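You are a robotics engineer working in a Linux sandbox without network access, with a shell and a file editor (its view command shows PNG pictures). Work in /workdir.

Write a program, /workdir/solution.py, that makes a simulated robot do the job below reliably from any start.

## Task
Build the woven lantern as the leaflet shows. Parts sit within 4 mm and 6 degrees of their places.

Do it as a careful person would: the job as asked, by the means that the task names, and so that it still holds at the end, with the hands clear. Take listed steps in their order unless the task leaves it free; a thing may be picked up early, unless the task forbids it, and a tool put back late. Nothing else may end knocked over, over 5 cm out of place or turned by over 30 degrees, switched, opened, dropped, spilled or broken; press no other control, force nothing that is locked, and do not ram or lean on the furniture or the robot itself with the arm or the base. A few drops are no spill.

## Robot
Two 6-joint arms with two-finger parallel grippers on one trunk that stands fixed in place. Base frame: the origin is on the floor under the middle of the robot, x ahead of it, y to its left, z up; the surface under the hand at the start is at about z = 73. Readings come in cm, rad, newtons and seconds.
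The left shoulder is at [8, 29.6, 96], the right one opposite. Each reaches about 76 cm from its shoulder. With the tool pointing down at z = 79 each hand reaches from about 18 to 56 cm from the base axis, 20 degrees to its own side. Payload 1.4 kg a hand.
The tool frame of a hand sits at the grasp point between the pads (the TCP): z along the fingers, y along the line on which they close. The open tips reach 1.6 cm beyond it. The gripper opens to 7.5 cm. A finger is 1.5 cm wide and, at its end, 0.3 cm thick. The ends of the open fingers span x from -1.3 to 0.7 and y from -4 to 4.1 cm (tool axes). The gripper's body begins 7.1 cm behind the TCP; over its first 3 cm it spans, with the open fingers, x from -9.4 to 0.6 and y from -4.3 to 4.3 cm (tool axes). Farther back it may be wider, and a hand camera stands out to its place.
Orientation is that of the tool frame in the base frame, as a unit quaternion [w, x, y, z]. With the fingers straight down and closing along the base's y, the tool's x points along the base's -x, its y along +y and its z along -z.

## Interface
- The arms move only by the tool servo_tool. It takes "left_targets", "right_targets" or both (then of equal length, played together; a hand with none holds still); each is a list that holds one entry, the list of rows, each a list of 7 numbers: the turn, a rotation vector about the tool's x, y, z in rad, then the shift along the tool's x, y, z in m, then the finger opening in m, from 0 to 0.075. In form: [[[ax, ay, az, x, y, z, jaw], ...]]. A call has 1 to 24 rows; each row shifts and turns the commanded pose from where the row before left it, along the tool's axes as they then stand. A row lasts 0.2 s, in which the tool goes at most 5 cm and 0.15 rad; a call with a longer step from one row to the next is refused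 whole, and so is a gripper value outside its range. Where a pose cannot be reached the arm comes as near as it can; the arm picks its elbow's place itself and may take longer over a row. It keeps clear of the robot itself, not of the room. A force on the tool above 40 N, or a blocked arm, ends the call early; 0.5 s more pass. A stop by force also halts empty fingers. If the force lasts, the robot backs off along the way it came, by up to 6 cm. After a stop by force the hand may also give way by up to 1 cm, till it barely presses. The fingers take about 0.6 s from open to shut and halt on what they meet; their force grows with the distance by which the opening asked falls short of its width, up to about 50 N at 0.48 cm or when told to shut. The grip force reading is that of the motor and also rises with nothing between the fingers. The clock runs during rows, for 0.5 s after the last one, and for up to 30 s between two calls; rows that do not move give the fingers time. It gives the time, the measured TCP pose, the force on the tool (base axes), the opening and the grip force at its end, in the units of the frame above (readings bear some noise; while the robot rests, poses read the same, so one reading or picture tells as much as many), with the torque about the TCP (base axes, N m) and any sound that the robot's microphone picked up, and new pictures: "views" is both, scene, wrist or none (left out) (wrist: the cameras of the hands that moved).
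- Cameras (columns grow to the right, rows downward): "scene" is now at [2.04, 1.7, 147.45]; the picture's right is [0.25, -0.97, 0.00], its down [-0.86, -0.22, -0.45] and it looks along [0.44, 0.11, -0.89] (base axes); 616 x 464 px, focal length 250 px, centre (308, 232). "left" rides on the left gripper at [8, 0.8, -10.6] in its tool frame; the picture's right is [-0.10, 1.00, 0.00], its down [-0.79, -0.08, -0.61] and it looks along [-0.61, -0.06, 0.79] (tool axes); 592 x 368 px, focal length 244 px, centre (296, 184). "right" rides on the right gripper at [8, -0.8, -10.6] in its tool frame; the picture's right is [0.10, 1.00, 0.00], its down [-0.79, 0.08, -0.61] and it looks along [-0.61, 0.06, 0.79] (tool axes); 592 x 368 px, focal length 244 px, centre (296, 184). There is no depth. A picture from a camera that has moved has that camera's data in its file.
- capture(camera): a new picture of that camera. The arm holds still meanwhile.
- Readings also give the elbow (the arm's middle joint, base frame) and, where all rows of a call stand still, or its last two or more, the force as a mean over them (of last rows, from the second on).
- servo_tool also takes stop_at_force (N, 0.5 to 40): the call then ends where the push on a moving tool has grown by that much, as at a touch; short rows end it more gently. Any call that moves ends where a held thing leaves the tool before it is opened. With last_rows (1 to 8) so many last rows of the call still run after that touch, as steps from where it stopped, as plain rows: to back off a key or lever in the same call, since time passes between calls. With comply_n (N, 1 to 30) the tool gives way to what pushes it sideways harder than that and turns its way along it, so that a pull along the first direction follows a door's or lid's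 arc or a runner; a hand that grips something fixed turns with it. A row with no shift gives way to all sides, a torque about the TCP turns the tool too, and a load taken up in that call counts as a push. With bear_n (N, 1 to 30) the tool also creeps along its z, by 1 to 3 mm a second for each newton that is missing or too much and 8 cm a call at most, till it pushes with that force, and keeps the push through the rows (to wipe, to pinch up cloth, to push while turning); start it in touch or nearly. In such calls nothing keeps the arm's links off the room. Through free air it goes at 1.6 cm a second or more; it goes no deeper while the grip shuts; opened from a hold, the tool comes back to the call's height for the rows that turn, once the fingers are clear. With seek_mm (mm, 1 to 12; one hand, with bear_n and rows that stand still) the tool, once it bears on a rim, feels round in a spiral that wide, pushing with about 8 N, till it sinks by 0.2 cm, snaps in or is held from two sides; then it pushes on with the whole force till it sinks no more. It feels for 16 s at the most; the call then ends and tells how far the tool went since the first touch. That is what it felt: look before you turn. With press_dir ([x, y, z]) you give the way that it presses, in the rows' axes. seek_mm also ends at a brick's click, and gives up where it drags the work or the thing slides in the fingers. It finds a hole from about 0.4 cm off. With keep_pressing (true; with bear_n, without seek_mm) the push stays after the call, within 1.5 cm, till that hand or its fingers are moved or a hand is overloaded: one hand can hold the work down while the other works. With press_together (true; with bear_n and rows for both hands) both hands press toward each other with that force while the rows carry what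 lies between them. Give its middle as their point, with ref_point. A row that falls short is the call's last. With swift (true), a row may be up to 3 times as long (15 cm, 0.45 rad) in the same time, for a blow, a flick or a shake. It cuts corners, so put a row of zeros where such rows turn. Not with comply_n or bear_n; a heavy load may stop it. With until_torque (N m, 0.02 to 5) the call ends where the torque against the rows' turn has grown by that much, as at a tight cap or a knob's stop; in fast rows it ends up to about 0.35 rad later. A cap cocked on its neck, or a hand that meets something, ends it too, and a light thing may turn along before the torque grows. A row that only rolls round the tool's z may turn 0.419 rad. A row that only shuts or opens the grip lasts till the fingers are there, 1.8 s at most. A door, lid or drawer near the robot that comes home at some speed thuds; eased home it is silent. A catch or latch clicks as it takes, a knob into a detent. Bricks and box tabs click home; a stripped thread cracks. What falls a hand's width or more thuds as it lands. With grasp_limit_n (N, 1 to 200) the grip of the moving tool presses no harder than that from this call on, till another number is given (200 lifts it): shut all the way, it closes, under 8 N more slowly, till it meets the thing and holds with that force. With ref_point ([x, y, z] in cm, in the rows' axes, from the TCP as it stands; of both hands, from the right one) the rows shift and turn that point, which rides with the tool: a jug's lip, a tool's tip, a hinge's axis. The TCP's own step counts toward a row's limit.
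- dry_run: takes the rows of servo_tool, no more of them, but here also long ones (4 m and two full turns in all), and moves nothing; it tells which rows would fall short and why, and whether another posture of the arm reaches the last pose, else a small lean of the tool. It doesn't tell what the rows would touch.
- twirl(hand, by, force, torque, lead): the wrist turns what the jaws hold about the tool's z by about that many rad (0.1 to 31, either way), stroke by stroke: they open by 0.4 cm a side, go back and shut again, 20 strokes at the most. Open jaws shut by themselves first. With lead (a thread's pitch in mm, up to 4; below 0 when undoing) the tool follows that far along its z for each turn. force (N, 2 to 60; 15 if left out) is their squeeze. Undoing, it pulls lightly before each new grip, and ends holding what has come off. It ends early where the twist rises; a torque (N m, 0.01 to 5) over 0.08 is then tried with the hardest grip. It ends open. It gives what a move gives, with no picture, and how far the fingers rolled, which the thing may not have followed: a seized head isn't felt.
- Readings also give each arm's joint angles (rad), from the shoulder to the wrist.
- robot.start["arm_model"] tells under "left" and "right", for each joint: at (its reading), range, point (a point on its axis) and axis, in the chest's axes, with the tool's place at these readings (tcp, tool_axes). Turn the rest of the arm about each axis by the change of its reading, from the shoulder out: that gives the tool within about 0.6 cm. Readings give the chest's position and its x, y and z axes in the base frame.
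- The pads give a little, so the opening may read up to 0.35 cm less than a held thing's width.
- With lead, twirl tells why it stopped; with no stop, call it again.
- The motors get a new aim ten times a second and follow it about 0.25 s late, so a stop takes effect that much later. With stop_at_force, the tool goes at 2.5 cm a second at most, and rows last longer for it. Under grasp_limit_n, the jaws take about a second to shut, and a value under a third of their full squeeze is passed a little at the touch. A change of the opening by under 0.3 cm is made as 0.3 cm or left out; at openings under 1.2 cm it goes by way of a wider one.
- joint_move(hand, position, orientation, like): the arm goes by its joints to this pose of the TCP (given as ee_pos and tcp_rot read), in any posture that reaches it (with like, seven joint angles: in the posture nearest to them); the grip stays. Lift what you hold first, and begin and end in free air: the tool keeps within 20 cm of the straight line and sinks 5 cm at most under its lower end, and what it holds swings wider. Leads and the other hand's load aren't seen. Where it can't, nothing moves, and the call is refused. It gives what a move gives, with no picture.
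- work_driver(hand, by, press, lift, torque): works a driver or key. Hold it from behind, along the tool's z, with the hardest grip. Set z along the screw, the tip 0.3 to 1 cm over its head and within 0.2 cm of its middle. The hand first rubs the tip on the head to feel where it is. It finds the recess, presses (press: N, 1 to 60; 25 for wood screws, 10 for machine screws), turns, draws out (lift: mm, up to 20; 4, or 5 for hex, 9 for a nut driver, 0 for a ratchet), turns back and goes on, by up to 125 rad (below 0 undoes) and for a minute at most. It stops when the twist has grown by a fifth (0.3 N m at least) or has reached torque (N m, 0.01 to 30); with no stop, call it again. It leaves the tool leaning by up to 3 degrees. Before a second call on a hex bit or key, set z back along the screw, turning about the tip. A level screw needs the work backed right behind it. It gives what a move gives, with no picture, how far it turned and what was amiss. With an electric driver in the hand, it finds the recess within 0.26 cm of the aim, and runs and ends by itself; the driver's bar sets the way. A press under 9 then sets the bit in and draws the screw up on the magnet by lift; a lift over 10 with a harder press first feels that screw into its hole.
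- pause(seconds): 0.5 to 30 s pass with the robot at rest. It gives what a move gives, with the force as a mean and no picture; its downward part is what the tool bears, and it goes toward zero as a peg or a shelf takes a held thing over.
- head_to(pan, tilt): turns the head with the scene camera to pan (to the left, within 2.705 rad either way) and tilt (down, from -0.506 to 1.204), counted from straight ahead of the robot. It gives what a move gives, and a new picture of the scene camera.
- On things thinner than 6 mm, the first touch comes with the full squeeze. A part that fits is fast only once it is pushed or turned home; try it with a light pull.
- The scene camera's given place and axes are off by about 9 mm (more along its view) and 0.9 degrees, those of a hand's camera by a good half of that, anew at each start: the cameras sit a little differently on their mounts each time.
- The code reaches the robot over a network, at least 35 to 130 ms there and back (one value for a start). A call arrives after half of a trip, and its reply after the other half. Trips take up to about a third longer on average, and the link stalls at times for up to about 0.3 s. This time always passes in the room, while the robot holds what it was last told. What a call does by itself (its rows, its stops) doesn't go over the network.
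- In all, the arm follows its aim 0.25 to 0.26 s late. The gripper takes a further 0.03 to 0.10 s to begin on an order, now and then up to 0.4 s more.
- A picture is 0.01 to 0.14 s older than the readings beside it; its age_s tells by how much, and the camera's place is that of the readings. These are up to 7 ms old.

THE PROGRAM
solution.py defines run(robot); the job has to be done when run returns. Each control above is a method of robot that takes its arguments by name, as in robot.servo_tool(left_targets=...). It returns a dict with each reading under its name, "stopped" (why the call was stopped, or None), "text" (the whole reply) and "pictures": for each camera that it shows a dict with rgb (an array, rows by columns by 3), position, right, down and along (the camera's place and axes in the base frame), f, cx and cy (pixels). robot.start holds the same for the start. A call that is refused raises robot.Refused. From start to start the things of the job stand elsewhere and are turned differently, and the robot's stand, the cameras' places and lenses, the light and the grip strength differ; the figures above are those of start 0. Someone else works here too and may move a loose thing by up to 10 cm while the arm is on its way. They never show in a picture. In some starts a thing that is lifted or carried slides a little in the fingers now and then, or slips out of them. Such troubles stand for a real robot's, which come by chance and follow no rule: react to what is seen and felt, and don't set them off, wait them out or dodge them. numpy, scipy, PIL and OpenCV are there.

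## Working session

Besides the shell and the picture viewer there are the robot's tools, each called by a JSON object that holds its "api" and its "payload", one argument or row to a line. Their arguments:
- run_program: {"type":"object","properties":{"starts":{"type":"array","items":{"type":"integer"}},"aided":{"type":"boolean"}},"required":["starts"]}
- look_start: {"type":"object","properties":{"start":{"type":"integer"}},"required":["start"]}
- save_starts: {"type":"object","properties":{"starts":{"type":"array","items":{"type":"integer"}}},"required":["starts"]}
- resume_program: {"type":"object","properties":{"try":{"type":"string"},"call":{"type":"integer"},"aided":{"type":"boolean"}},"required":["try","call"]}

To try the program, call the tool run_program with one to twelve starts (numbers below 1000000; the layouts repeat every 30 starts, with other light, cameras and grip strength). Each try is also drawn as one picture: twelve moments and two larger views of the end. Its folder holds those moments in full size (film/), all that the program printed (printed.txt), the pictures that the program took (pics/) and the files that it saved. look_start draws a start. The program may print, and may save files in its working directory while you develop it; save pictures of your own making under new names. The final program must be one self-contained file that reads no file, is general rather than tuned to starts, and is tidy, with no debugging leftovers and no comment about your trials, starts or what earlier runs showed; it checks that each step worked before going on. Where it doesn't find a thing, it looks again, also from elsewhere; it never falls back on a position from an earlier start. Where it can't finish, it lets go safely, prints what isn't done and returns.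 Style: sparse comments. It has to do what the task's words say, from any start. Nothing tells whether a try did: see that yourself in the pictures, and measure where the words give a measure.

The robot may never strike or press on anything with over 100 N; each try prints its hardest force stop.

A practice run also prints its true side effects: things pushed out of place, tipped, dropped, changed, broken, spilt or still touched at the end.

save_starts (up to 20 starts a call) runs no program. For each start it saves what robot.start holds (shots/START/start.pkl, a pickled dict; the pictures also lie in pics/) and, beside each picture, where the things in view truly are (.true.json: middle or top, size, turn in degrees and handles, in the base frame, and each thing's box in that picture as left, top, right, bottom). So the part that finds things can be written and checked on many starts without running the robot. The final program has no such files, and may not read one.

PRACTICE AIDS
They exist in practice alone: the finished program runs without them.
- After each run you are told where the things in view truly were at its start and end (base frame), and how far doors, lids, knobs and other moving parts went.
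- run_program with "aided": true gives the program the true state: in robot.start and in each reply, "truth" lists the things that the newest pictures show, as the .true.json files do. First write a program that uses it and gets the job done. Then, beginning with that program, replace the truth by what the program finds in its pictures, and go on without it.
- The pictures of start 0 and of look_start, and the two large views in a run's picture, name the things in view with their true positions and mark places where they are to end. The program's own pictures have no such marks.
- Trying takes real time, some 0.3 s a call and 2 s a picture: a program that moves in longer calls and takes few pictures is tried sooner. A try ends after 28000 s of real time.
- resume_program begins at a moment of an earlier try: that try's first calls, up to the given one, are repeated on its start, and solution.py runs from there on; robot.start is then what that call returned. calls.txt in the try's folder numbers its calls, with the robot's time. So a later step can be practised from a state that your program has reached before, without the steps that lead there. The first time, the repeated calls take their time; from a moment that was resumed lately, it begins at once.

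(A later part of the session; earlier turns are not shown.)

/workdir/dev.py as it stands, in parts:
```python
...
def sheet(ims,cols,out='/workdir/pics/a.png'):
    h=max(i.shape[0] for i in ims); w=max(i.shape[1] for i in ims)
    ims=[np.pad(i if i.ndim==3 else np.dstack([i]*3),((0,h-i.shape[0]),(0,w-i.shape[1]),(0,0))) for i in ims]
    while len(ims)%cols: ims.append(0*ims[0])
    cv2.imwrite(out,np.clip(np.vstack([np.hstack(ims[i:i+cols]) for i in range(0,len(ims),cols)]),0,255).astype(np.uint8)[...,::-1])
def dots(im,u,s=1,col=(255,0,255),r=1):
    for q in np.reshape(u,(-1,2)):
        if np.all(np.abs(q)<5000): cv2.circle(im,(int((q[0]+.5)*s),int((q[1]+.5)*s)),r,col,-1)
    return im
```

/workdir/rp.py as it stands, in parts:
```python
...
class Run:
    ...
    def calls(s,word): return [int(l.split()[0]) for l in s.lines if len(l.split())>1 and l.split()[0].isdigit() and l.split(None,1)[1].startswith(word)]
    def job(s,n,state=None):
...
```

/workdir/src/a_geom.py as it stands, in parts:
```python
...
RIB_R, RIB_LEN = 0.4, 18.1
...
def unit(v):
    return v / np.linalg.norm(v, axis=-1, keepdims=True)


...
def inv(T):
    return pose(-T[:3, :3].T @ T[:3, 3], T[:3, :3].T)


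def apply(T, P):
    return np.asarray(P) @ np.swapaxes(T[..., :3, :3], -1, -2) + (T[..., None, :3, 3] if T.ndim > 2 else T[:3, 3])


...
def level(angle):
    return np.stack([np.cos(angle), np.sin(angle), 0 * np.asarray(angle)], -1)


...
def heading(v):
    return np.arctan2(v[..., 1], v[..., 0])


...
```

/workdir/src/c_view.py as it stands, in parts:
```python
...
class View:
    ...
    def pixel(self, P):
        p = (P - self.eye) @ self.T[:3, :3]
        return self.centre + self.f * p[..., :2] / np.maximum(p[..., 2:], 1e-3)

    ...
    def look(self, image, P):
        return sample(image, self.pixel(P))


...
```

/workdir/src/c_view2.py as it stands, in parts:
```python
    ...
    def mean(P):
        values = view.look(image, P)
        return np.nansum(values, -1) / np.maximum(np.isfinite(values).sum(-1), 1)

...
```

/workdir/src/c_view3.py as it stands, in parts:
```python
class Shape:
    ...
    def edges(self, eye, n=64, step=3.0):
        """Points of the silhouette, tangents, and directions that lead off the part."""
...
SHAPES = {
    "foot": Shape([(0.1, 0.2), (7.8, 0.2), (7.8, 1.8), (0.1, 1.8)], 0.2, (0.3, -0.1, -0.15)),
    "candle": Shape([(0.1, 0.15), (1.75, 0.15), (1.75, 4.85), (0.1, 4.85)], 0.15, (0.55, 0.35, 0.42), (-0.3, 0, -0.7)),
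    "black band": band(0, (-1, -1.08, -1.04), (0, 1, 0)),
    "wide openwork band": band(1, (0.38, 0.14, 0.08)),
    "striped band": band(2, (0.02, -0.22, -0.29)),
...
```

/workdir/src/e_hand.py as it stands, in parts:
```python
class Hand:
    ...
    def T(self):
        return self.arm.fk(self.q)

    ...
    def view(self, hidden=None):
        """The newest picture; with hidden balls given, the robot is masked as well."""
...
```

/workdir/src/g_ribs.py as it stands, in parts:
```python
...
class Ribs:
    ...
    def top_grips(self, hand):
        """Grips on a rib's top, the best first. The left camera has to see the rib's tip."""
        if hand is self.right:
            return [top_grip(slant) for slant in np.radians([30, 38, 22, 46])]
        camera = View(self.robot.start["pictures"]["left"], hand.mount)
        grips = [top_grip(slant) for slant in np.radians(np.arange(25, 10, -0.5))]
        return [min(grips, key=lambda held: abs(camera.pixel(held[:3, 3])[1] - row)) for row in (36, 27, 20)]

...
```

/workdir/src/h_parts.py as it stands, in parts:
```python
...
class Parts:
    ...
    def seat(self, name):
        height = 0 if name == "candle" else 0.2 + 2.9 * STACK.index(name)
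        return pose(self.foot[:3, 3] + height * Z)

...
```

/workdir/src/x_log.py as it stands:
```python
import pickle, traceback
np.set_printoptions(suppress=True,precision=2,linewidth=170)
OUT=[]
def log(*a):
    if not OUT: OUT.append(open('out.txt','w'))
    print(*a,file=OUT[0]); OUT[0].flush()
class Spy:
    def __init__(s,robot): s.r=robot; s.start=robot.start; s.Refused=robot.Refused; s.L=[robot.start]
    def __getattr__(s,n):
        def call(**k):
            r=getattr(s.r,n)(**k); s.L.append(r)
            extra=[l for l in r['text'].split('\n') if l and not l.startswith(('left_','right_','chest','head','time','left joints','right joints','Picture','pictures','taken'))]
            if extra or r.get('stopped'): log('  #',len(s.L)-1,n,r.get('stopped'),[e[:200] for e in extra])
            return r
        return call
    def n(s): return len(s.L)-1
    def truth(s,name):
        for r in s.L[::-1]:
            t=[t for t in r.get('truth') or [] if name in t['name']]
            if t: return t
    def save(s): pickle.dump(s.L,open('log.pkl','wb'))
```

```bash
cd /workdir && cat src/h_parts.py; cat rp.py dev.py build.py
```

```text
def grip_on(name, yaw, tilt, side):
    """The tool's pose in a part's frame: across the candle, spread in the crown's hole, or on a band's wall."""
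    shape, R = SHAPES[name], attitude(yaw, tilt)
    if name == "candle":
        return pose((shape.height - 1.5) * Z - R @ [-0.4, 0, 0.5], R)
    if name == "crown":
        return pose((shape.height - 1.3) * Z - R @ [0, 0, 1.6], R)
    R, z = turn(yaw * Z) @ turn(side * LEAN * X) @ attitude(0, tilt), shape.height - 0.9
    wall = z * Z + np.interp(z, *shape.profile.T[::-1]) * side * level(yaw + np.pi / 2)
    return pose(wall - R @ [-0.4, 0, 0.7], R)


def way_off(tool):
    """The shift that takes the tool off a part: up, or back along the fingers where they point at the trunk."""
    return 4.5 * (tool[:3, 2] / tool[2, 2] if tool[0, 2] < -0.3 else Z)


def jaws_for(name):
    """The openings for coming up to a part, for holding it and for letting it go."""
    return {"candle": (6.2, 0, 5.0), "crown": (0.6, 3.2, 0.6)}.get(name, (3.0, 0, 1.4))


def grips_for(name):
    """(cost, tilt, side) of the grips that hold a part well."""
    tilts = [20, 10, 30, 0, 40] if name == "crown" else [20, 10, 30, 0, 40, 50, -12, -25, -38]
    rate = 0.03 if name == "crown" else 0.01
    return [(rate * abs(tilt - 20), np.radians(tilt), side) for tilt in tilts for side in ((1,) if name in ("candle", "crown") else (1, -1))]


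class Parts:
    """The steps that pick up the round parts and put them on the foot. The right hand only brings them nearer."""

    def seat(self, name):
        height = 0 if name == "candle" else 0.2 + 2.9 * STACK.index(name)
        return pose(self.foot[:3, 3] + height * Z)

    def lantern(self):
        return ["foot", "ring", *self.placed, *(("rib", hole) for hole in self.holes)]

    def pick_plan(self, hand, name, T, grips):
        """The tool's pose for picking up a part that lies at T, and its clearance."""
        bearing, options = hand.arm.bearing(T[:3, 3]), []
        for (cost, tilt, side), yaw in itertools.product(grips, np.radians(np.arange(-100, 101, 12.5))):
            tool = T @ grip_on(name, bearing + yaw, tilt, side)
            options.append((cost + 0.4 * abs(yaw), [tool, shifted(tool, way_off(tool))], tool))
        return hand.choose(options, 1.3, [name, "table", "arm"], jaws_for(name)[0], NO_BALLS)

    def slide(self, tool):
        """How far above its seat a band has to be let go, so that the hand keeps clear of the ribs."""
        balls, heights = moved(hand_balls(1.4), tool), np.arange(17, 0.1, -0.2)
        balls = balls[np.linalg.norm(balls[:, :2] - self.foot[:2, 3], axis=1) < 7 + balls[:, 3]]
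        P = balls[:, :3] + heights[:, None, None] * Z
        room = np.min([(self.solids["rib", hole](P) - balls[:, 3]).min(1) for hole in self.holes], 0)
        return heights[np.minimum.accumulate(room) > 0.3].min(initial=17)

    def put_plan(self, name, held):
        """The part's poses over the lantern and where it is let go, and the clearance."""
        hand, seat, options = self.left, self.seat(name), []
        facing = heading(inv(held)[:3, 1]) - np.pi / 2
        hover = (RING_TOP + 1.4 if name == "candle" else 92.8) - seat[2, 3]
        for yaw in np.radians(np.arange(-90, 91, 7.5)):
            T = seat @ pose(R=turn((hand.arm.bearing(seat[:3, 3]) + yaw - facing) * Z))
            slide = self.slide(T @ inv(held)) if "band" in name else 0
            poses = shifted(T, hover * Z), shifted(T, slide * Z)
            options.append((0.4 * abs(yaw) + 0.25 * slide, [P @ inv(held) for P in poses], poses))
        return hand.choose(options, 1.3, self.lantern() + ["arm"], jaws_for(name)[2], NO_BALLS)

    def fitting_grips(self, name):
        """The grips with which the left hand can put a part in its place, with the cost of doing so."""
        fitting = []
        for cost, tilt, side in grips_for(name):
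            held = inv(grip_on(name, 0, tilt, side))
            poses, room = self.put_plan(name, held)
            spare = self.put_plan(name, held @ pose(-Z, turn(0.05 * Y)))[1] if room > 0.8 else 0
            if spare > 0.5:
                fitting.append((cost + 0.25 * (poses[1][2, 3] - self.seat(name)[2, 3]), tilt, side))
        return fitting

    def carrier(self, name, fitting):
        """Which hand takes a part, the tool's pose for it, and whether it can go on to the lantern."""
        tool, room = self.pick_plan(self.left, name, self.at[name], fitting)
        if room > 0.8:
            return self.left, tool, True
        plans = [(hand, *self.pick_plan(hand, name, self.at[name], grips_for(name))) for hand in self.hands]
        hand, other_tool, other_room = max(plans, key=lambda plan: min(plan[2], 1.3) - 0.01 * np.linalg.norm(plan[0].arm.point[0] - self.at[name][:3, 3]))
        if room > max(other_room - 0.2, 0.2):
            return self.left, tool, True
        if other_room < 0.1:
            raise Trouble(f"the {name} is out of reach")
        return hand, other_tool, False

    def fetch(self, name):
        """Ends with the part in the left hand; one that lies awkwardly is first set down nearer."""
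        if name not in self.at:
            self.survey(name)
        fitting = self.fitting_grips(name)
        for _ in range(4):
            hand = self.carrier(name, fitting)[0]
            self.ready(hand)
            self.locate(hand, name)
            chosen, tool, onward = self.carrier(name, fitting)
            self.ready(chosen)
            self.pick(chosen, name, tool)
            if onward:
                return
            self.set_down(chosen, fitting)
        raise Trouble(f"the {name} cannot be brought in reach")

    def pick(self, hand, name, tool):
        wide, tight, _ = jaws_for(name)
        hand.go(shifted(tool, way_off(tool)), jaw=wide, rest=1, picture=True)
        T, score = find_part(hand.view(NO_BALLS), SHAPES[name], self.at[name], 2)
        self.note("pick", hand.side, name, offset(self.at[name], T)[3:], round(score, 2), np.degrees(heading(tool[:3, 1]) - np.pi / 2), np.degrees(np.arcsin(-tool[2, 0])))
        if score < 0.4:
            raise Trouble(f"the {name} is not under the hand")
        tool = shifted(tool, offset(self.at[name], T)[3:])
        if np.linalg.norm(offset(hand.T, tool)[3:5]) > 0.4:
            hand.glide(shifted(tool, 0.85 * way_off(tool)), step=1.5)
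        hand.glide(tool, step=1.5)
        hand.settle(tool, 0.2)
        hand.grip(tight)
        hand.hold(name, inv(hand.T) @ T)
        hand.check_hold()
        del self.at[name]
        self.furnish()
        hand.rise(way_off(tool), rest=1, picture=True)
        self.see_load(hand)

    def see_load(self, hand):
        T, quality = find_held_part(hand.view(NO_BALLS), SHAPES[hand.holds], hand.T @ hand.held)
        self.note("held", hand.holds, hand.gap, offset(hand.T @ hand.held, T), round(quality, 2))
        if quality > 0.3:
            hand.hold(hand.holds, inv(hand.T) @ T)

    def free_spots(self, hand, radius):
        """Bare places on the table, the handiest first."""
        spots = spots_in(24, 52, -28, 60, 3)
        solids = [drum(T[:3, 3], SHAPES[name].radius, 80) for name, T in self.at.items()]
        solids += [self.solids[name] for name in ("foot", "block", "leaflet")]
        spots = spots[np.min([solid(spots + Z) for solid in solids], 0) > radius + 2.5]
        far = lambda hand: np.linalg.norm(spots[:, :2] - hand.arm.point[0, :2], axis=1)
        return spots[np.argsort(np.abs(far(self.left) - 40) + np.maximum(far(hand) - 45, 0) + 0.5 * np.abs(spots[:, 0] - 32))]

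    def set_down(self, hand, fitting=None):
        """Sets a part on the table, where the left hand can take it with a fitting grip."""
        name, facing = hand.holds, heading(inv(hand.held)[:3, 1]) - np.pi / 2
        for spot in self.free_spots(hand, SHAPES[name].radius)[:40]:
            options = []
            for yaw in np.radians(np.arange(-90, 91, 15)):
                tool = pose(spot + 0.25 * Z, turn((hand.arm.bearing(spot) + yaw - facing) * Z)) @ inv(hand.held)
                options.append((0.4 * abs(yaw), [tool, shifted(tool, 4.5 * Z)], tool))
            tool, room = hand.choose(options, 1.5, ["table"], jaws_for(name)[2], NO_BALLS)
            if room > 1 and (not fitting or self.pick_plan(self.left, name, pose(spot), fitting)[1] > 1.2):
                break
        else:
            raise Trouble(f"there is no place to set the {name} down")
        self.note("set down", hand.side, name, spot)
        hand.go(shifted(tool, 4.5 * Z), rest=1, picture=True)
        place = tool @ hand.held
        self.see_load(hand)
        tool = place @ inv(hand.held)
        hand.glide(tool, step=1.2)
        hand.settle(tool, 0.2, hand.held[:3, 3])
        hand.let_go(jaws_for(name)[2])
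        hand.rise(4.5 * Z)
        self.at[name] = pose(spot)
        self.furnish()

    def hover(self, name):
        """Brings the load over its place and sees how it lies in the fingers; returns where it is let go."""
        hand = self.left
        self.ready(hand)
        for move in (hand.go, hand.glide):
            poses, room = self.put_plan(name, hand.held)
            if room < 0.2:
                raise Trouble(f"the {name} lies badly in the fingers")
            before = hand.held
            move(poses[0] @ inv(hand.held), rest=1, picture=True)
            self.see_load(hand)
            if np.linalg.norm(offset(before, hand.held) * [7, 7, 7, 1, 1, 1]) < 0.5:
                break
        return poses[1]

    def add_candle(self):
        hand, shape = self.left, SHAPES["candle"]
        self.fetch("candle")
        seat = self.hover("candle")
        for attempt in range(6):
            view = hand.view(moved([[0, 0, z, 2.0] for z in (0.5, 2, 3.5, 5)], hand.T @ hand.held))
            foot, _, quality = fit_outline([view], self.foot, foot_outline, (8, 5, 3, 2), [0.01] * 3 + [0.5] * 3)
            self.note("ring", offset(self.foot, foot), round(quality, 2))
            if quality < 0.4:
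                raise Trouble("the foot is not in its place")
            mouth = apply(foot, (RING_TOP - FOOT_TOP) * Z) + 0.04 * max(attempt - 1, 0) * level(2.4 * attempt)
            at = lambda height: pose(mouth + height * Z, seat[:3, :3]) @ inv(hand.held)
            if self.insert(at, mouth, Z, 1.4) > 0.6:
                break
            hand.glide(at(1.4), step=0.7, rest=1, picture=True)
            self.see_load(hand)
        else:
            raise Trouble("the candle does not go into the ring")
        hand.let_go(jaws_for("candle")[2])
        hand.rise(5.5 * Z, rest=1, picture=True)
        T, quality = find_held_part(hand.view(NO_BALLS), shape, self.seat("candle"))
        self.note("candle", offset(self.seat("candle"), T), round(quality, 2))
        if quality < 0.3 or np.linalg.norm(offset(self.seat("candle"), T)[3:]) > 0.8:
            raise Trouble("the candle does not stand in the ring")
        self.placed.append("candle")
        self.furnish()

    def add_ring(self, name):
        """Lowers a band or the crown over the ribs as far as the hand can follow, and lets it go."""
        hand = self.left
        if name not in self.placed:
            self.fetch(name)
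            low = self.hover(name)
            self.note("slide", name, round(low[2, 3] - self.seat(name)[2, 3], 1))
            hand.glide(low @ inv(hand.held), step=1.5)
            hand.settle(low @ inv(hand.held), 0.1, hand.held[:3, 3], 6)
            self.note("off", apply(hand.T, hand.held[:3, 3]) - low[:3, 3])
            hand.let_go(jaws_for(name)[2])
            hand.rise((93.5 - low[2, 3]) * Z)
            self.placed.append(name)
            self.furnish()
        self.true_up()

    def stack_offsets(self):
        """How far each band, and the crown, lies off the lantern's middle."""
        views, offsets = self.lantern_views(), {}
        for name in self.placed[1:]:
            others = [self.solids[other] for other in self.lantern() if other != name]
            off, quality = find_stacked_part(views, SHAPES[name], self.seat(name), others)
            self.note("   stack", name, off[:2], round(quality, 2))
            if quality < 0.3 and name == self.placed[-1]:
                self.placed.pop()
                raise Trouble(f"the {name} is not on its seat")
            if quality > 0.3 and name != STACK[0]:
                offsets[name] = off * [1, 1, 0]
        return offsets

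    def true_up(self):
        """Pushes what has landed off the middle to its place, from the bottom up. The ribs centre the lowest band."""
        pushed, way, deeper = None, None, 0
        for _ in range(7):
            for name, off in self.stack_offsets().items():
                if np.linalg.norm(off) > (0.23 if name == self.placed[-1] else 0.28):
                    again = name == pushed and unit(off) @ way > 0.7
                    pushed, way, deeper = name, unit(off), again * (deeper + 0.6 * np.linalg.norm(off))
                    if self.push(name, way, deeper):
                        break
                    if np.linalg.norm(off) > 0.38:
                        raise Trouble(f"the {name} lies off the middle, out of the fingers' reach")
            else:
                return
        raise Trouble("the bands do not stay in the middle")

    def push_options(self, name, way):
        """Poses in which the tips of the shut fingers just touch a seated part, from about this side."""
        seat, balls, bearing = self.seat(name), hand_balls(0), self.left.arm.bearing(self.foot[:3, 3])
        tips, shape = balls[balls[:, 2] > 1], SHAPES[name]
        for aside, yaw, tilt, lean in itertools.product((0, 0.35, -0.35), np.arange(-1.6, 1.7, 0.4), (0, 0.4, 0.8), (0, 0.3, 0.6)):
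            out = level(heading(way) + aside)
            R = turn(lean * np.cross(Z, out)) @ attitude(bearing + yaw, tilt)
            tip = tips[np.argmin(tips[:, :3] @ R.T @ out)]
            reach = np.interp(1.2, *shape.profile.T[::-1]) + shape.skin + tip[3]
            T = pose(seat[:3, 3] + 1.2 * Z + reach * out - R @ tip[:3], R)
            gaps = self.solids[name](apply(T, balls[:, :3])) - balls[:, 3]
            if gaps[balls[:, 2] < 0].min() > 0.25:
                T = shifted(T, -gaps.min() * out)
                yield 0.8 * abs(aside) + 0.1 * (abs(yaw) + tilt + abs(lean - 0.3)), [T, shifted(T, 2.2 * out)], (T, out, tip[:3])

    def push(self, name, way, deeper):
        hand = self.left
        choice, room = hand.choose(self.push_options(name, way), 0.8, [name], 0)
        self.note("push", name, way[:2], round(deeper, 2), round(room, 2))
        if room < 0.4:
            return False
        T, out, tip = choice
        T = shifted(T, -deeper * out)
        hand.go(shifted(T, 2.2 * out), margin=1.5, jaw=0)
        hand.glide(shifted(T, 0.9 * out), step=1)
        for _ in range(7):
            left = (apply(hand.T, tip) - apply(T, tip)) @ out
            self.note("   at", apply(hand.T, tip) - apply(T, tip), round(left, 2))
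            if left < 0.07:
                break
            hand.nudge(0.6 * hand.correction(shifted(T, left * out), tip) - np.r_[0, 0, 0, 0.6 * left * out])
        hand.glide(shifted(T, 2.2 * out), step=1)
        return True


from dev import *
class Stub:
    class Refused(Exception): pass
class Run:
    def __init__(s,name):
        s.L=load('/workdir/runs/%s/log.pkl'%name); s.S=load('/workdir/runs/%s/states.pkl'%name); s.name=name
        s.lines=open('/workdir/runs/%s/out.txt'%name).read().split('\n')
    def calls(s,word): return [int(l.split()[0]) for l in s.lines if len(l.split())>1 and l.split()[0].isdigit() and l.split(None,1)[1].startswith(word)]
    def job(s,n,state=None):
        r=Stub(); r.start=s.L[0]; J=Job(r); J.note=lambda *a: print('   ',*a)
        k=max(k for k in s.S if k<=n) if state is None else state
        d=pickle.loads(s.S[k])
        for h in J.hands:
            e=d.pop(h.side); h.arm.__dict__.update(e.pop('arm')); h.__dict__.update(e); h.take(s.L[n])
        J.__dict__.update(d)
        if k: J.furnish()
        return J
    def truth(s,n,name):
        for r in s.L[n::-1]:
            t=[t for t in r.get('truth') or [] if name in t['name']]
            if t: return t
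import pickle,time,glob,sys,os
for _f in sorted(glob.glob('/workdir/src/[a-w]_*.py')): exec(compile(open(_f).read(),_f,'exec'))
np.set_printoptions(suppress=True,precision=2,linewidth=170)
def load(p): return pickle.load(open(p,'rb'))
def q2R(q): return Rotation.from_quat([q[1],q[2],q[3],q[0]]).as_matrix()
def sheet(ims,cols,out='/workdir/pics/a.png'):
    h=max(i.shape[0] for i in ims); w=max(i.shape[1] for i in ims)
    ims=[np.pad(i if i.ndim==3 else np.dstack([i]*3),((0,h-i.shape[0]),(0,w-i.shape[1]),(0,0))) for i in ims]
    while len(ims)%cols: ims.append(0*ims[0])
    cv2.imwrite(out,np.clip(np.vstack([np.hstack(ims[i:i+cols]) for i in range(0,len(ims),cols)]),0,255).astype(np.uint8)[...,::-1])
def dots(im,u,s=1,col=(255,0,255),r=1):
    for q in np.reshape(u,(-1,2)):
        if np.all(np.abs(q)<5000): cv2.circle(im,(int((q[0]+.5)*s),int((q[1]+.5)*s)),r,col,-1)
    return im
# build.py final | dev [TRY CALL] [extra.py]
import glob,sys,re
src=''.join(open(f).read() for f in sorted(glob.glob('/workdir/src/[a-w]_*.py')))
a=sys.argv[1:]
if a[0]=='final': src=re.sub(r'(?m)^ *self\.note\(.*\n','',src)
else:
    ex=[x for x in a[1:] if x.endswith('.py')]; a=[x for x in a if x not in ex]
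    src+='RESUME=%r\n'%((a[1],int(a[2])) if len(a)>1 else None,)+''.join(open('/workdir/src/'+f).read() for f in ['x_log.py','y_base.py']+ex)
open('/workdir/solution.py','w').write(src.rstrip()+'\n')
```

```bash
cd /workdir && cut -c1-170 runs/023_start8/out.txt | awk '$1>=100 && $1<=215' | head -90; grep -h over runs/020_start4/out.txt | cut -c1-170
```

```text
100    in -0.11 -0.05 [-0.03  0.    0.  ] 0.5
101    in -0.36 -0.38 [-0.15  0.11  0.  ] 1.6
102    in -0.61 -0.64 [-0.2   0.05  0.  ] -0.2
103    in -0.86 -0.8 [-0.11  0.02  0.  ] 0.9
104    in -1.11 -0.96 [-0.13  0.07  0.  ] 14.0
107 candle [-0.04 -0.15  0.02  0.54 -0.33 -0.03] 0.78
107 STEP add_rib
108 rack left 3 [-0.16  0.26 18.09] 1.7769737383179915
113 over 0 6.93 [-0.02 -0.3  -0.  ] 1.0 [ 4.7   0.03 18.05] [-0.14 -0.01  0.61] 0.91
115    in 0.6 0.8 [0.03 0.04 0.  ] -0.2
116    in 0.25 0.49 [-0.09  0.03 -0.01] 0.8
117    in -0.0 0.19 [-0.17  0.   -0.03] 1.6
118    in -0.0 0.09 [-0.18  0.03 -0.03] -0.1
119    in -0.25 -0.01 [-0.   -0.16  0.01] -1.0
120    in -0.5 -0.35 [-0.04  0.   -0.01] 0.8
121    in -0.75 -0.65 [-0.12  0.09 -0.02] 0.5
122    in -1.0 -0.83 [-0.13  0.09 -0.02] -0.1
123    in -1.25 -1.06 [-0.03  0.06 -0.01] -0.3
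124    in -1.5 -1.17 [-0.1   0.08 -0.02] 4.7
125    top [-0.11 -0.04 -0.02]
127 stands 0 [-0.62 -1.07 -0.1 ] 0.5707383428541176
127 TROUBLE add_rib a rib does not stand in its hole
131 survey {'crown': array([26.4, -4.8]), 'narrow openwork band': array([52.8, 60. ]), 'wide openwork band': array([38.4, 40.8]), 'black band': array([33.2, 59.2]), 'red 
132 foot [ 0.    0.   -0.    0.06 -0.02  0.  ] 0.8660714285714286
133 rack left 2 [ 0.    0.43 18.09] 1.9280195262989182
138 over 0 6.91 [-0.1  -0.11 -0.  ] 1.0 [ 4.53  0.02 17.88] [-0.25 -0.    0.42] 0.99
140    in 0.66 0.76 [-0.11  0.03 -0.02] -0.2
141    in 0.31 0.39 [-0.22 -0.02 -0.03] 0.2
142    in 0.31 0.37 [-0.12 -0.04 -0.02] 0.1
143    in 0.06 0.2 [-0.16 -0.07 -0.02] 0.2
144    in 0.06 0.19 [-0.05  0.07 -0.01] 0.6
145    in -0.19 -0.09 [ 0.13 -0.03  0.02] 0.4
146    in -0.44 -0.36 [0.02 0.04 0.  ] 0.3
147    in -0.69 -0.65 [-0.17  0.02 -0.03] 0.4
148    in -0.94 -0.89 [ 0.07 -0.05  0.01] -0.2
149    in -1.19 -0.97 [0.15 0.   0.02] 3.7
150    top [-0.32  0.08 -0.07]
151    top [-0.08  0.02 -0.02]
153 stands 0 [-0.56 -1.23 -0.09] 0.5347010264906609
153 TROUBLE add_rib a rib does not stand in its hole
158 survey {'crown': array([26.4, -4.8]), 'narrow openwork band': array([52.8, 60. ]), 'wide openwork band': array([38.8, 40.8]), 'black band': array([33.2, 59.2]), 'stri
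159 foot [-0.    0.    0.    0.01 -0.06  0.02] 0.8526785714285714
160 rack left 7 [-0.02  0.39 18.1 ] 1.9126526456339281
165 over 0 6.93 [-0.08 -0.05 -0.  ] 1.0 [ 4.6   0.   18.19] [-0.19 -0.    0.74] 1.0
167    in 0.86 0.93 [-0.08 -0.01 -0.01] -0.9
168    in 0.51 0.55 [-0.09  0.01 -0.01] 0.1
169    in 0.26 0.27 [-0.1  -0.02 -0.02] 0.3
170    in 0.01 -0.02 [-0.09  0.04 -0.02] 0.4
171    in -0.24 -0.3 [-0.14  0.06 -0.03] -0.1
172    in -0.49 -0.61 [-0.05  0.03 -0.01] -0.4
173    in -0.74 -0.91 [-0.05  0.03 -0.01] -0.6
174    in -0.99 -1.15 [0.07 0.   0.01] 0.4
175    in -1.24 -1.23 [-0.04 -0.05 -0.  ] 4.7
176    top [-0.25  0.15 -0.06]
177    top [-0.1  -0.03 -0.02]
179 stands 0 [-0.71 -1.25 -0.13] 0.5337663095605337
179 TROUBLE add_rib a rib does not stand in its hole
184 survey {'crown': array([26.4, -4.8]), 'narrow openwork band': array([52.8, 60. ]), 'wide openwork band': array([38.8, 40.8]), 'black band': array([33.2, 59.2]), 'stri
185 foot [0.   0.   0.   0.07 0.11 0.02] 0.8705357142857143
186 rack left 1 [-0.06  0.25 18.1 ] 1.7829488688945856
191 over 0 6.96 [-0.14 -0.32 -0.  ] 1.0 [ 4.9   0.05 16.55] [-0.46 -0.   -0.74] 0.99
193    in 0.73 0.82 [-0.22  0.07 -0.04] 1.1
194    in 0.38 0.38 [-0.22  0.13 -0.04] 0.3
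195    in 0.38 0.41 [0.04 0.05 0.  ] -0.6
196    in 0.13 0.22 [ 0.13 -0.05  0.02] 0.3
197    in 0.13 0.09 [0.04 0.03 0.01] 0.5
198    in -0.12 -0.0 [ 0.04 -0.11  0.01] 0.3
199    in -0.37 -0.41 [-0.08  0.06 -0.02] -0.1
200    in -0.62 -0.67 [-0.12  0.07 -0.02] -0.8
201    in -0.87 -0.88 [-0.11  0.07 -0.02] 0.1
202    in -1.12 -1.13 [-0.08 -0.02 -0.01] 0.2
203    in -1.37 -1.28 [-0.08 -0.02 -0.01] -0.1
204    in -1.62 -1.51 [-0.11 -0.01 -0.02] 2.0
205    in -1.87 -1.57 [-0.07 -0.05 -0.01] 8.5
206    top [-0.1   0.02 -0.02]
208 stands 0 [ 0.27 -1.01  0.09] 1.7478669892256327
208 STEP add_rib
209 rack left 6 [-0.08  0.38 18.09] 1.7299455732909639
214 over 1 0.83 [-0.06  0.11 -0.  ] 1.0 [ 4.81  0.06 16.72] [-0.54  0.01 -0.57] 0.97
52 over 0 7.07 [-0.06  0.07 -0.  ] 1.0 [ 6.09 -0.04 16.03] [-0.62 -0.01 -0.78] 0.91
84 over 7 0.87 [-0.01  0.14 -0.  ] 1.0 [ 5.08 -0.01 16.79] [-0.53 -0.04 -0.42] 0.99
94 over 7 0.86 [ 0.02  0.23 -0.  ] 1.0 [ 5.09 -0.   16.79] [-0.54 -0.04 -0.41] 0.99
130 over 1 0.77 [-0.06  0.14 -0.  ] 1.0 [ 5.   -0.05 16.88] [-0.47  0.01 -0.37] 0.96
165 over 6 0.69 [ 0.   -0.08 -0.  ] 1.0 [ 5.    0.01 17.22] [-0.3  -0.02 -0.09] 0.95
201 over 2 0.73 [-0.07  0.26 -0.  ] 1.0 [ 4.77 -0.01 16.89] [-0.42 -0.   -0.45] 0.88
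234 over 5 0.55 [ 0.06  0.11 -0.  ] 1.0 [ 4.8   0.   16.74] [-0.5   0.01 -0.57] 0.57
268 over 3 0.61 [ 0.04  0.2  -0.  ] 1.0 [ 4.97  0.02 16.75] [-0.45 -0.   -0.52] 0.85
301 over 4 0.56 [ 0.08 -0.12  0.  ] 1.0 [ 4.99  0.1  16.95] [-0.39 -0.03 -0.34] 0.58
313 over 4 0.72 [ 0.09 -0.12  0.  ] 0.92 [ 4.94  0.04 16.85] [-0.42 -0.01 -0.43] 0.56
325 over 4 0.7 [ 0.03 -0.12 -0.  ] 1.0 [ 5.02  0.02 16.83] [-0.42  0.02 -0.43] 0.59
337 over 4 0.68 [ 0.1  -0.11 -0.  ] 0.92 [ 5.05  0.08 16.82] [-0.42 -0.01 -0.44] 0.58
349 over 4 0.69 [ 0.07 -0.18 -0.  ] 0.92 [ 5.14  0.09 16.79] [-0.42 -0.02 -0.44] 0.56
356 over 4 0.7 [ 0.1  -0.13  0.  ] 1.0 [ 5.11  0.07 16.8 ] [-0.41 -0.02 -0.44] 0.58
395 over 4 0.53 [-0.14 -0.13 -0.  ] 1.0 [ 4.76  0.08 16.5 ] [-0.54 -0.02 -0.8 ] 0.58
408 over 4 0.53 [-0.13 -0.09 -0.  ] 1.0 [ 4.76  0.09 16.5 ] [-0.54 -0.02 -0.8 ] 0.63
```

```bash
cd /workdir && cat > t17.py <<'E'
from rp import *
ims=[]
for name in ('023_start8','020_start4'):
    R=Run(name)
    for n in R.calls('over')[:8]:
        J=R.job(n); v=J.left.view()
        held=J.top_grips(J.left)[0]
        u=v.pixel(apply(J.left.T@held,RIB_LEN*Z)).astype(int)
        c=v.rgb[u[1]-70:u[1]+50,u[0]-45:u[0]+45]
        ims.append(cv2.resize(c,None,fx=3,fy=3,interpolation=cv2.INTER_CUBIC))
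sheet(ims,6)
E
python3 t17.py
```

```text
Traceback (most recent call last):
  File "/workdir/t17.py", line 6, in <module>
    J=R.job(n); v=J.left.view()
  File "/workdir/rp.py", line 16, in job
    if k: J.furnish()
          ~~~~~~~~~^^
  File "/workdir/src/f_calib.py", line 14, in furnish
    self.solids.update({("rib", hole): rib_solid(self.planted(hole)) for hole in self.holes})
                                                 ~~~~~~~~~~~~^^^^^^
  File "/workdir/src/g_ribs.py", line 16, in planted
    sideways = self.holes.get(hole, 0) if sideways is None else sideways
               ^^^^^^^^^^^^^^
AttributeError: 'set' object has no attribute 'get'
```

View /workdir/pics/a.png

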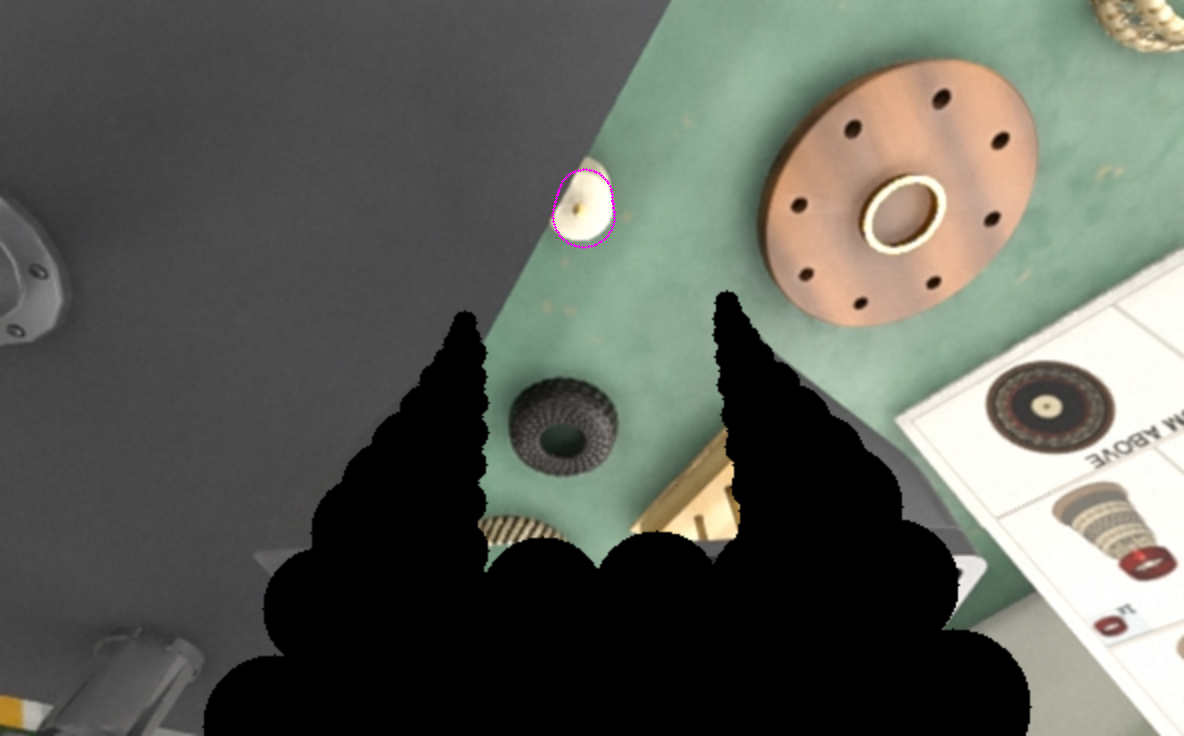

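```bash
cd /workdir && sed -i 's/        J.__dict__.update(d)/        J.__dict__.update(d)\n        if isinstance(J.holes,set): J.holes={h:0 for h in J.holes}/' rp.py && python3 t17.py
```

```text
(no output)
```

View /workdir/pics/a.png

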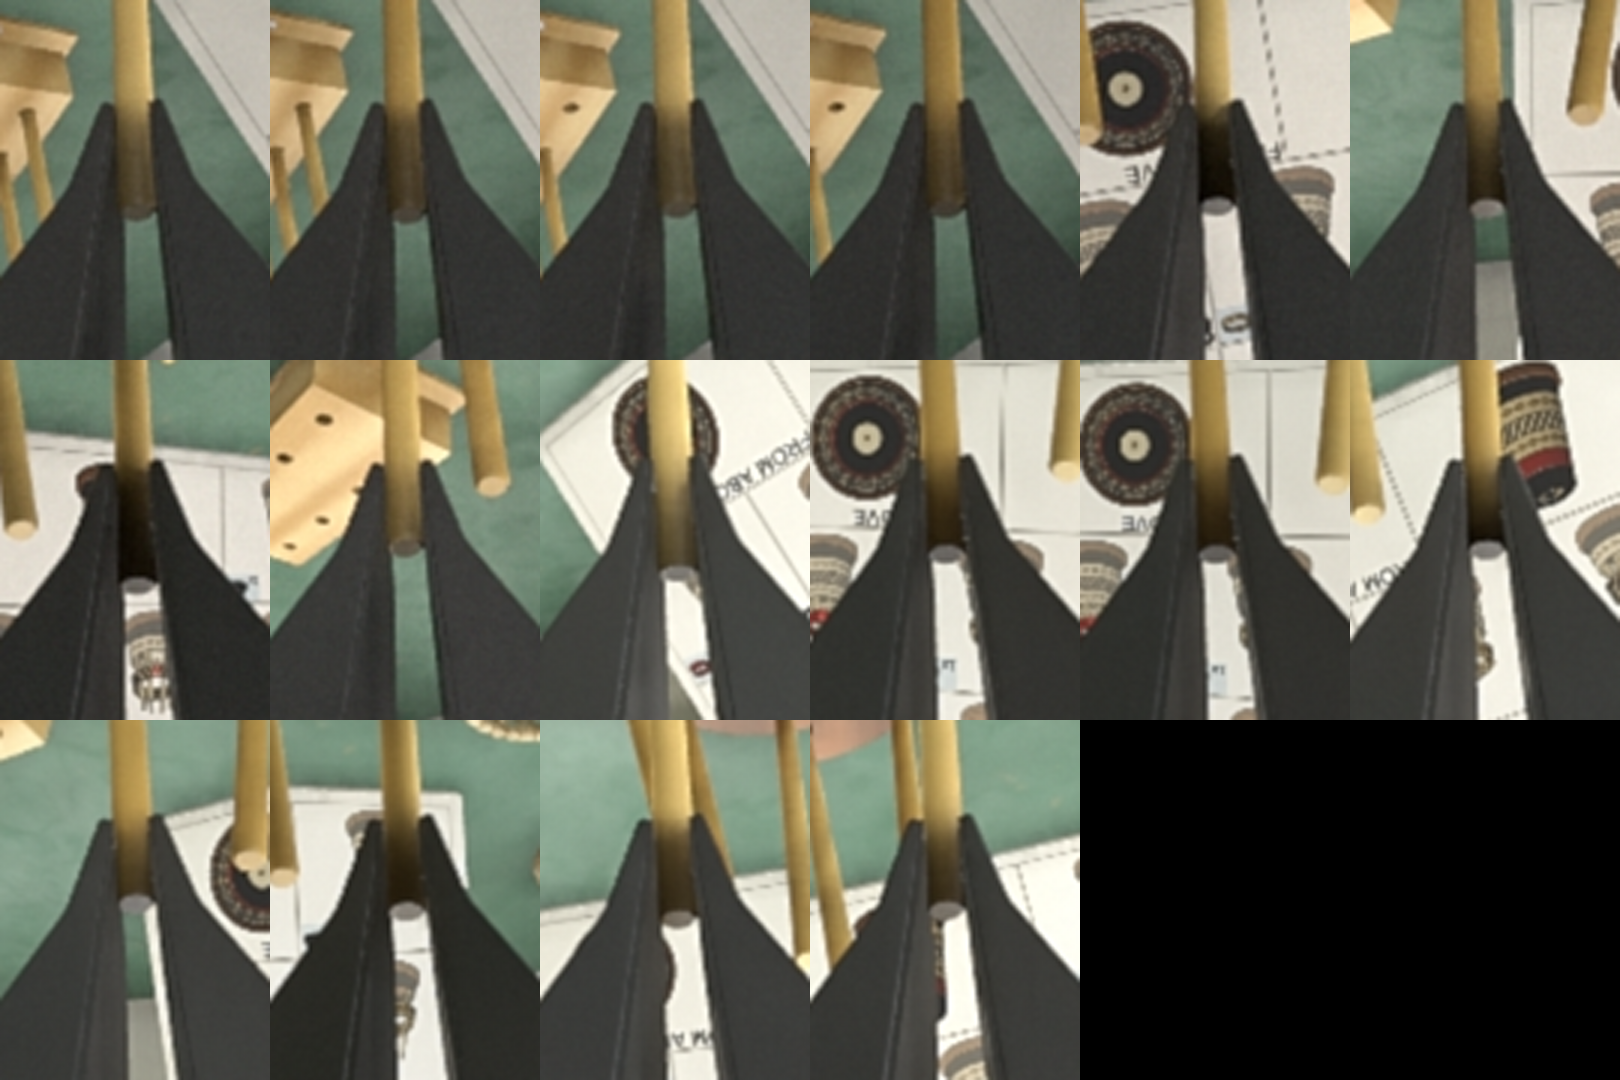

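```bash
cd /workdir && cat > t18.py <<'E'
from rp import *
import matplotlib; matplotlib.use('Agg'); import matplotlib.pyplot as plt
E
python3 t18.py 2>&1 | tail -1
cat > t18.py <<'E'
from rp import *
for name in ('023_start8','020_start4'):
    R=Run(name)
    for n in R.calls('over')[:8]:
        J=R.job(n); v=J.left.view()
        held=J.top_grips(J.left)[0]
        T=J.left.T@held
        face=unit(apply(inv(T),v.eye)*[1,1,0])
        s=np.arange(-1.6,1.3,0.15)
        P=np.stack([(RIB_LEN+s[:,None])*Z+0.38*level(heading(face)+a) for a in (-.4,0,.4)])
        c=np.stack([v.look(v.rgb[...,k],apply(T,P)).mean(0) for k in range(3)])
        print(name,n)
        for k in (0,2): print('  ',c[k].astype(int))
E
python3 t18.py
```

```text
ModuleNotFoundError: No module named 'matplotlib'
023_start8 113
   [104  98  92  86  86  84  82  81  79  80  79  78  78  79 105 102 100  97  95  94]
   [ 56  53  51  47  48  47  47  46  45  46  47  51  58  67 106 106 104 102  99  98]
023_start8 138
   [ 84  82  79  77  75  73  72  72  71  69  68  71  75  72  98 100  99  95  95  93]
   [ 43  42  40  39  39  39  39  40  39  38  38  43  56  59  97 104 104 100 100  97]
023_start8 165
   [ 94  91  88  84  82  80  79  80  78  77  82  79  75  94 103 100  98  96  96  93]
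   [ 50  49  49  46  46  45  45  46  45  45  50  56  58  90 106 104 102 100 100  97]
023_start8 191
   [92 86 84 78 78 75 72 71 70 69 70 68 63 87 98 95 94 89 88 86]
   [ 43  41  42  39  39  38  38  37  37  36  41  47  49  83 101  99  98  94  92  90]
023_start8 214
   [ 36  32  28  27  25  21  19  20  18  17  43 117 117 217 220 219 217 216 216 215]
   [ 15  12  10  10   9   6   5   6   5   5  34 108 106 201 202 201 200 200 199 198]
023_start8 234
   [ 86  77  71  61  58  54  50  48  45  44  50 122 121  94  77  75  72  68  65  93]
   [ 42  38  35  30  28  25  23  21  20  20  30 106 108  89  80  78  75  72  66  89]
023_start8 260
   [ 37  36  32  30  28  25  23  23  22  21  20  19  18  59 106 145 233 229 178 138]
   [ 13  12  11  10   9   8   8   8   8   6   7   6   5  50  96 133 217 212 152 107]
023_start8 295
   [127 123 119 113 108 104 102 108  96  93 114 126 127 126 121 123 124 119 122 119]
   [ 64  63  60  58  55  55  55  67  68  72 107 129 132 130 124 126 128 123 126 123]
020_start4 52
   [138 128 118 114 103  96  92  89  86  82  80  93 126 159 222 248 250 251 251 252]
   [ 77  73  68  66  60  56  53  51  49  47  48  73 116 143 205 230 233 234 235 236]
020_start4 84
   [ 75  67  59  53  50  47  46  43  53 106 107 217 234 234 234 234 234 234 233 235]
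   [ 30  25  22  19  18  17  17  16  35  97  96 203 220 220 220 220 219 220 218 220]
020_start4 94
   [ 73  65  58  52  47  45  41  39  47  98  97 201 208 225 225 224 224 224 225 224]
   [ 29  25  21  19  17  16  14  13  30  89  87 186 194 210 210 211 210 210 211 210]
020_start4 130
   [ 75  69  59  49  42  35  29  23 115 128 172 238 240 238 224 237 233 231 216 210]
   [ 35  32  26  21  18  13  10   9 107 118 159 222 223 221 206 220 216 214 199 193]
020_start4 165
   [ 95  88  81  74  71  66  65 113 128 140 137 137 135 127 121 111 103  92  87  75]
   [ 44  42  39  34  34  31  36  99 121 133 135 136 134 126 120 112 104  93  87  76]
020_start4 201
   [ 55  49  44  41  39  38  37  37  98 136 158 236 236 237 227 232 199 161 148 165]
   [ 22  19  17  15  14  14  13  15  82 121 144 224 224 225 214 220 181 138 133 146]
020_start4 234
   [ 77  72  68  63  60  58  57  55  56  81 120 145 244 242 220 196 191 189 197 209]
   [ 36  35  32  30  29  28  27  26  28  57  98 125 226 225 203 180 174 172 180 192]
020_start4 268
   [ 83  76  71  65  63  61  58  58 110 122 151 192 209 207 204 208 214 212 204 200]
   [ 40  37  35  32  32  31  29  32  92 105 133 176 190 191 189 193 197 193 185 181]
```

```bash
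cd /workdir && cut -c1-150 runs/023_start8/out.txt | awk '$1<=107' | grep -v sight | head -120; cut -c1-150 runs/023_start0/out.txt | awk '$1<=30' | grep -v sight
```

```text
0 STEP get_bearings
9 zero [-0.58  0.09  0.19  1.77 -0.55  3.25] [ 0.99 -0.35 -0.05] 0.9193614435194355
9 bearings [35.32 21.57 75.  ] [43.17 -3.87 76.45] [0.12 1.17 0.  ] ['crown', 'wide openwork band', 'narrow openwork band', 'black band', 'red band', 
9 STEP add_candle
10 locate left candle [-0.77 -0.16  0.01] 1.0
11 pick left candle [-0.15 -0.    0.03] 0.63 5.895518236727619 -38.0
15 held candle 3.67 [ 0.   -0.05  0.    0.14  0.14 -0.18] 1.0
16 held candle 3.67 [ 0.05 -0.04  0.    0.19  0.22  0.15] 1.0
17 held candle 3.67 [ 0.   -0.01  0.    0.03  0.01  0.01] 1.0
17 ring [ 0.02  0.   -0.   -0.36  0.16 -0.16] 0.92
19    in 0.73 0.79 [-0.04  0.02  0.  ] 0.4
20    in 0.38 0.46 [0.03 0.02 0.  ] 0.3
21    in 0.13 0.08 [0.12 0.08 0.  ] -0.2
22    in -0.12 -0.14 [-0.    0.02  0.  ] -0.3
23    in -0.37 -0.22 [-0.06  0.02  0.  ] 0.3
24    in -0.62 -0.3 [-0.16 -0.07  0.  ] 1.9
25    in -0.87 -0.37 [-0.08 -0.17  0.  ] 2.5
26    in -1.12 -0.36 [-0.21 -0.21  0.  ] 3.5
28 held candle 3.67 [-0.   -0.   -0.    0.02 -0.   -0.01] 1.0
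28 ring [ 0.02  0.   -0.   -0.57 -0.   -0.13] 0.96
30    in 0.66 0.92 [-0.01 -0.04  0.  ] 0.0
31    in 0.31 0.58 [0.05 0.   0.  ] 0.0
32    in 0.06 0.28 [0.04 0.   0.  ] 1.3
33    in -0.19 0.03 [0.1 0.  0. ] 0.5
34    in -0.44 -0.22 [-0.05  0.03  0.  ] 0.2
35    in -0.69 -0.37 [-0.05 -0.04  0.  ] 2.2
36    in -0.94 -0.38 [-0.11 -0.08  0.  ] 4.1
38 held candle 3.67 [ 0.01  0.01  0.   -0.03  0.02 -0.06] 1.0
38 ring [ 0.02  0.   -0.   -0.58 -0.03 -0.16] 0.9
40    in 0.66 0.8 [-0.05  0.05  0.  ] -0.5
41    in 0.31 0.5 [-0.05  0.05  0.  ] 0.0
42    in 0.06 0.21 [-0.06  0.02  0.  ] 0.6
43    in -0.19 0.06 [-0.04  0.05  0.  ] 0.5
44    in -0.44 -0.21 [-0.01  0.02  0.  ] 0.1
45    in -0.69 -0.4 [0.03 0.02 0.  ] 2.3
46    in -0.94 -0.41 [-0.1  -0.11  0.  ] 2.8
47    in -1.19 -0.44 [-0.12 -0.13  0.  ] 4.1
49 held candle 3.67 [-0.01 -0.    0.    0.01 -0.02  0.03] 1.0
49 ring [ 0.02  0.   -0.   -0.73 -0.11 -0.16] 0.92
51    in 0.83 0.96 [-0.    0.01  0.  ] -0.7
52    in 0.48 0.53 [0.05 0.02 0.  ] 0.6
53    in 0.23 0.31 [0.04 0.02 0.  ] 1.0
54    in -0.02 0.04 [-0.09 -0.04  0.  ] -0.3
55    in -0.27 -0.18 [0.02 0.04 0.  ] -0.2
56    in -0.52 -0.35 [0.   0.01 0.  ] 1.3
57    in -0.77 -0.38 [-0.02  0.01  0.  ] 4.2
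59 held candle 3.67 [-0.   -0.    0.    0.02 -0.    0.02] 1.0
59 ring [ 0.02  0.    0.   -0.74 -0.09 -0.13] 0.92
61    in 0.65 0.85 [ 0.03 -0.04  0.  ] -0.2
62    in 0.3 0.43 [0.01 0.05 0.  ] 0.1
63    in 0.05 0.27 [-0.04 -0.01  0.  ] -0.1
64    in -0.2 0.02 [-0.09  0.04  0.  ] 1.3
65    in -0.45 -0.22 [-0.06  0.04  0.  ] 1.3
66    in -0.7 -0.28 [-0.14  0.04  0.  ] 2.9
67    in -0.95 -0.34 [-0.1  -0.12  0.  ] 3.6
69 held candle 3.67 [ 0.   -0.01  0.    0.02  0.01 -0.01] 1.0
69 ring [ 0.02  0.    0.   -0.74 -0.1  -0.12] 0.93
71    in 0.75 0.83 [0.01 0.   0.  ] 0.2
72    in 0.4 0.45 [-0.1   0.06  0.  ] 0.2
73    in 0.15 0.29 [-0.03  0.06  0.  ] -0.1
74    in -0.1 -0.02 [-0.13 -0.    0.  ] 0.6
75    in -0.35 -0.28 [-0.07  0.05  0.  ] 0.1
76    in -0.6 -0.39 [-0.04  0.    0.  ] 1.6
77    in -0.85 -0.34 [-0.17 -0.09  0.  ] 3.6
79 held candle 3.67 [ 0.    0.01 -0.   -0.05  0.02 -0.02] 1.0
79 TROUBLE add_candle the candle does not go into the ring
81 set down left candle [48. 23. 73.]
82 held candle 3.67 [-0.   -0.01 -0.    0.06 -0.    0.05] 1.0
88 survey {'crown': array([26.4, -4.8]), 'wide openwork band': array([38.8, 40.8]), 'narrow openwork band': array([52.8, 60. ]), 'candle': array([47.2
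89 foot [ 0.    0.    0.01 -0.22 -0.12 -0.04] 0.9419642857142857
90 locate left candle [ 1.05  0.47 -0.16] 0.5964661869009515
91 pick left candle [ 0.03 -0.01 -0.1 ] 0.46 -10.640175407815114 19.999999999999996
94 held candle 3.65 [ 0.    0.03 -0.   -0.07  0.12 -0.1 ] 0.75
95 held candle 3.65 [ 0.    0.02 -0.   -0.05  0.01  0.01] 0.62
95 ring [-0.    0.   -0.   -0.16 -0.18  0.01] 0.96
97    in 0.74 0.79 [-0.13 -0.03  0.  ] 1.1
98    in 0.39 0.44 [ 0.08 -0.03  0.  ] 0.2
99    in 0.14 0.16 [-0.   -0.07  0.  ] 0.5
100    in -0.11 -0.05 [-0.03  0.    0.  ] 0.5
101    in -0.36 -0.38 [-0.15  0.11  0.  ] 1.6
102    in -0.61 -0.64 [-0.2   0.05  0.  ] -0.2
103    in -0.86 -0.8 [-0.11  0.02  0.  ] 0.9
104    in -1.11 -0.96 [-0.13  0.07  0.  ] 14.0
107 candle [-0.04 -0.15  0.02  0.54 -0.33 -0.03] 0.78
107 STEP add_rib
  # 126 servo_tool None ['heard: thud']
  # 153 servo_tool None ['heard: thud']
  # 178 servo_tool None ['heard: thud']
0 STEP get_bearings
9 zero [-0.09 -0.45 -0.14 -0.39  0.43 -0.98] [-0.08 -0.21 -0.17] 0.6087561132931627
9 bearings [28.87 27.92 75.  ] [43.28  1.79 76.45] [-1.13 -0.48  0.  ] ['crown', 'narrow openwork band', 'wide openwork band', 'striped band', 'black 
9 STEP add_candle
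10 locate left candle [-0.75 -0.12 -0.23] 0.9905810819864274
11 pick left candle [ 0.08  0.01 -0.04] 0.95 -54.67366084421629 39.99999999999999
14 held candle 3.67 [ 0.    0.    0.   -0.08 -0.08  0.19] 0.81
15 held candle 3.67 [-0.    0.01  0.   -0.04  0.03  0.01] 0.8
15 ring [-0.   -0.    0.   -0.   -0.02  0.06] 0.85
17    in 1.08 1.03 [-0.05  0.05  0.  ] -0.9
18    in 0.73 0.74 [ 0.06 -0.01  0.  ] 0.9
19    in 0.38 0.34 [-0.05 -0.04  0.  ] 0.2
20    in 0.13 0.15 [ 0.09 -0.08  0.  ] -0.2
21    in 0.13 0.11 [ 0.07 -0.02  0.  ] -0.4
22    in -0.12 -0.09 [-0.01  0.1   0.  ] 1.5
23    in -0.37 -0.31 [-0.  0.  0.] 0.7
24    in -0.62 -0.56 [0.01 0.05 0.  ] 1.3
25    in -0.87 -0.81 [-0.08  0.03  0.  ] 0.5
26    in -1.12 -1.0 [-0.    0.01  0.  ] 9.4
29 candle [ 0.01  0.06 -0.15  0.8  -1.43 -0.52] 0.28
29 TROUBLE add_candle the candle does not stand in the ring
```

```bash
cd /workdir && cat > t19.py <<'E'
from rp import *
ims=[]
for name,ns in (('023_start0',[29]),('023_start8',[107]),('020_start4',None)):
    R=Run(name)
    for n in ns or R.calls('candle'):
        J=R.job(n,max(k for k in R.S if k<n)); v=J.left.view()
        im=v.rgb.copy(); P=SHAPES['candle'].edges(v.eye-J.seat('candle')[:3,3])[0]
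        ims.append(dots(np.ascontiguousarray(im),v.pixel(apply(J.seat('candle'),P)),r=0))
R=Run('023_start8')
for n in R.calls('ring')[:3]:
    J=R.job(n); v=J.left.view(); ims.append(v.rgb)
sheet(ims,3)
E
python3 t19.py
```

```text
(no output)
```

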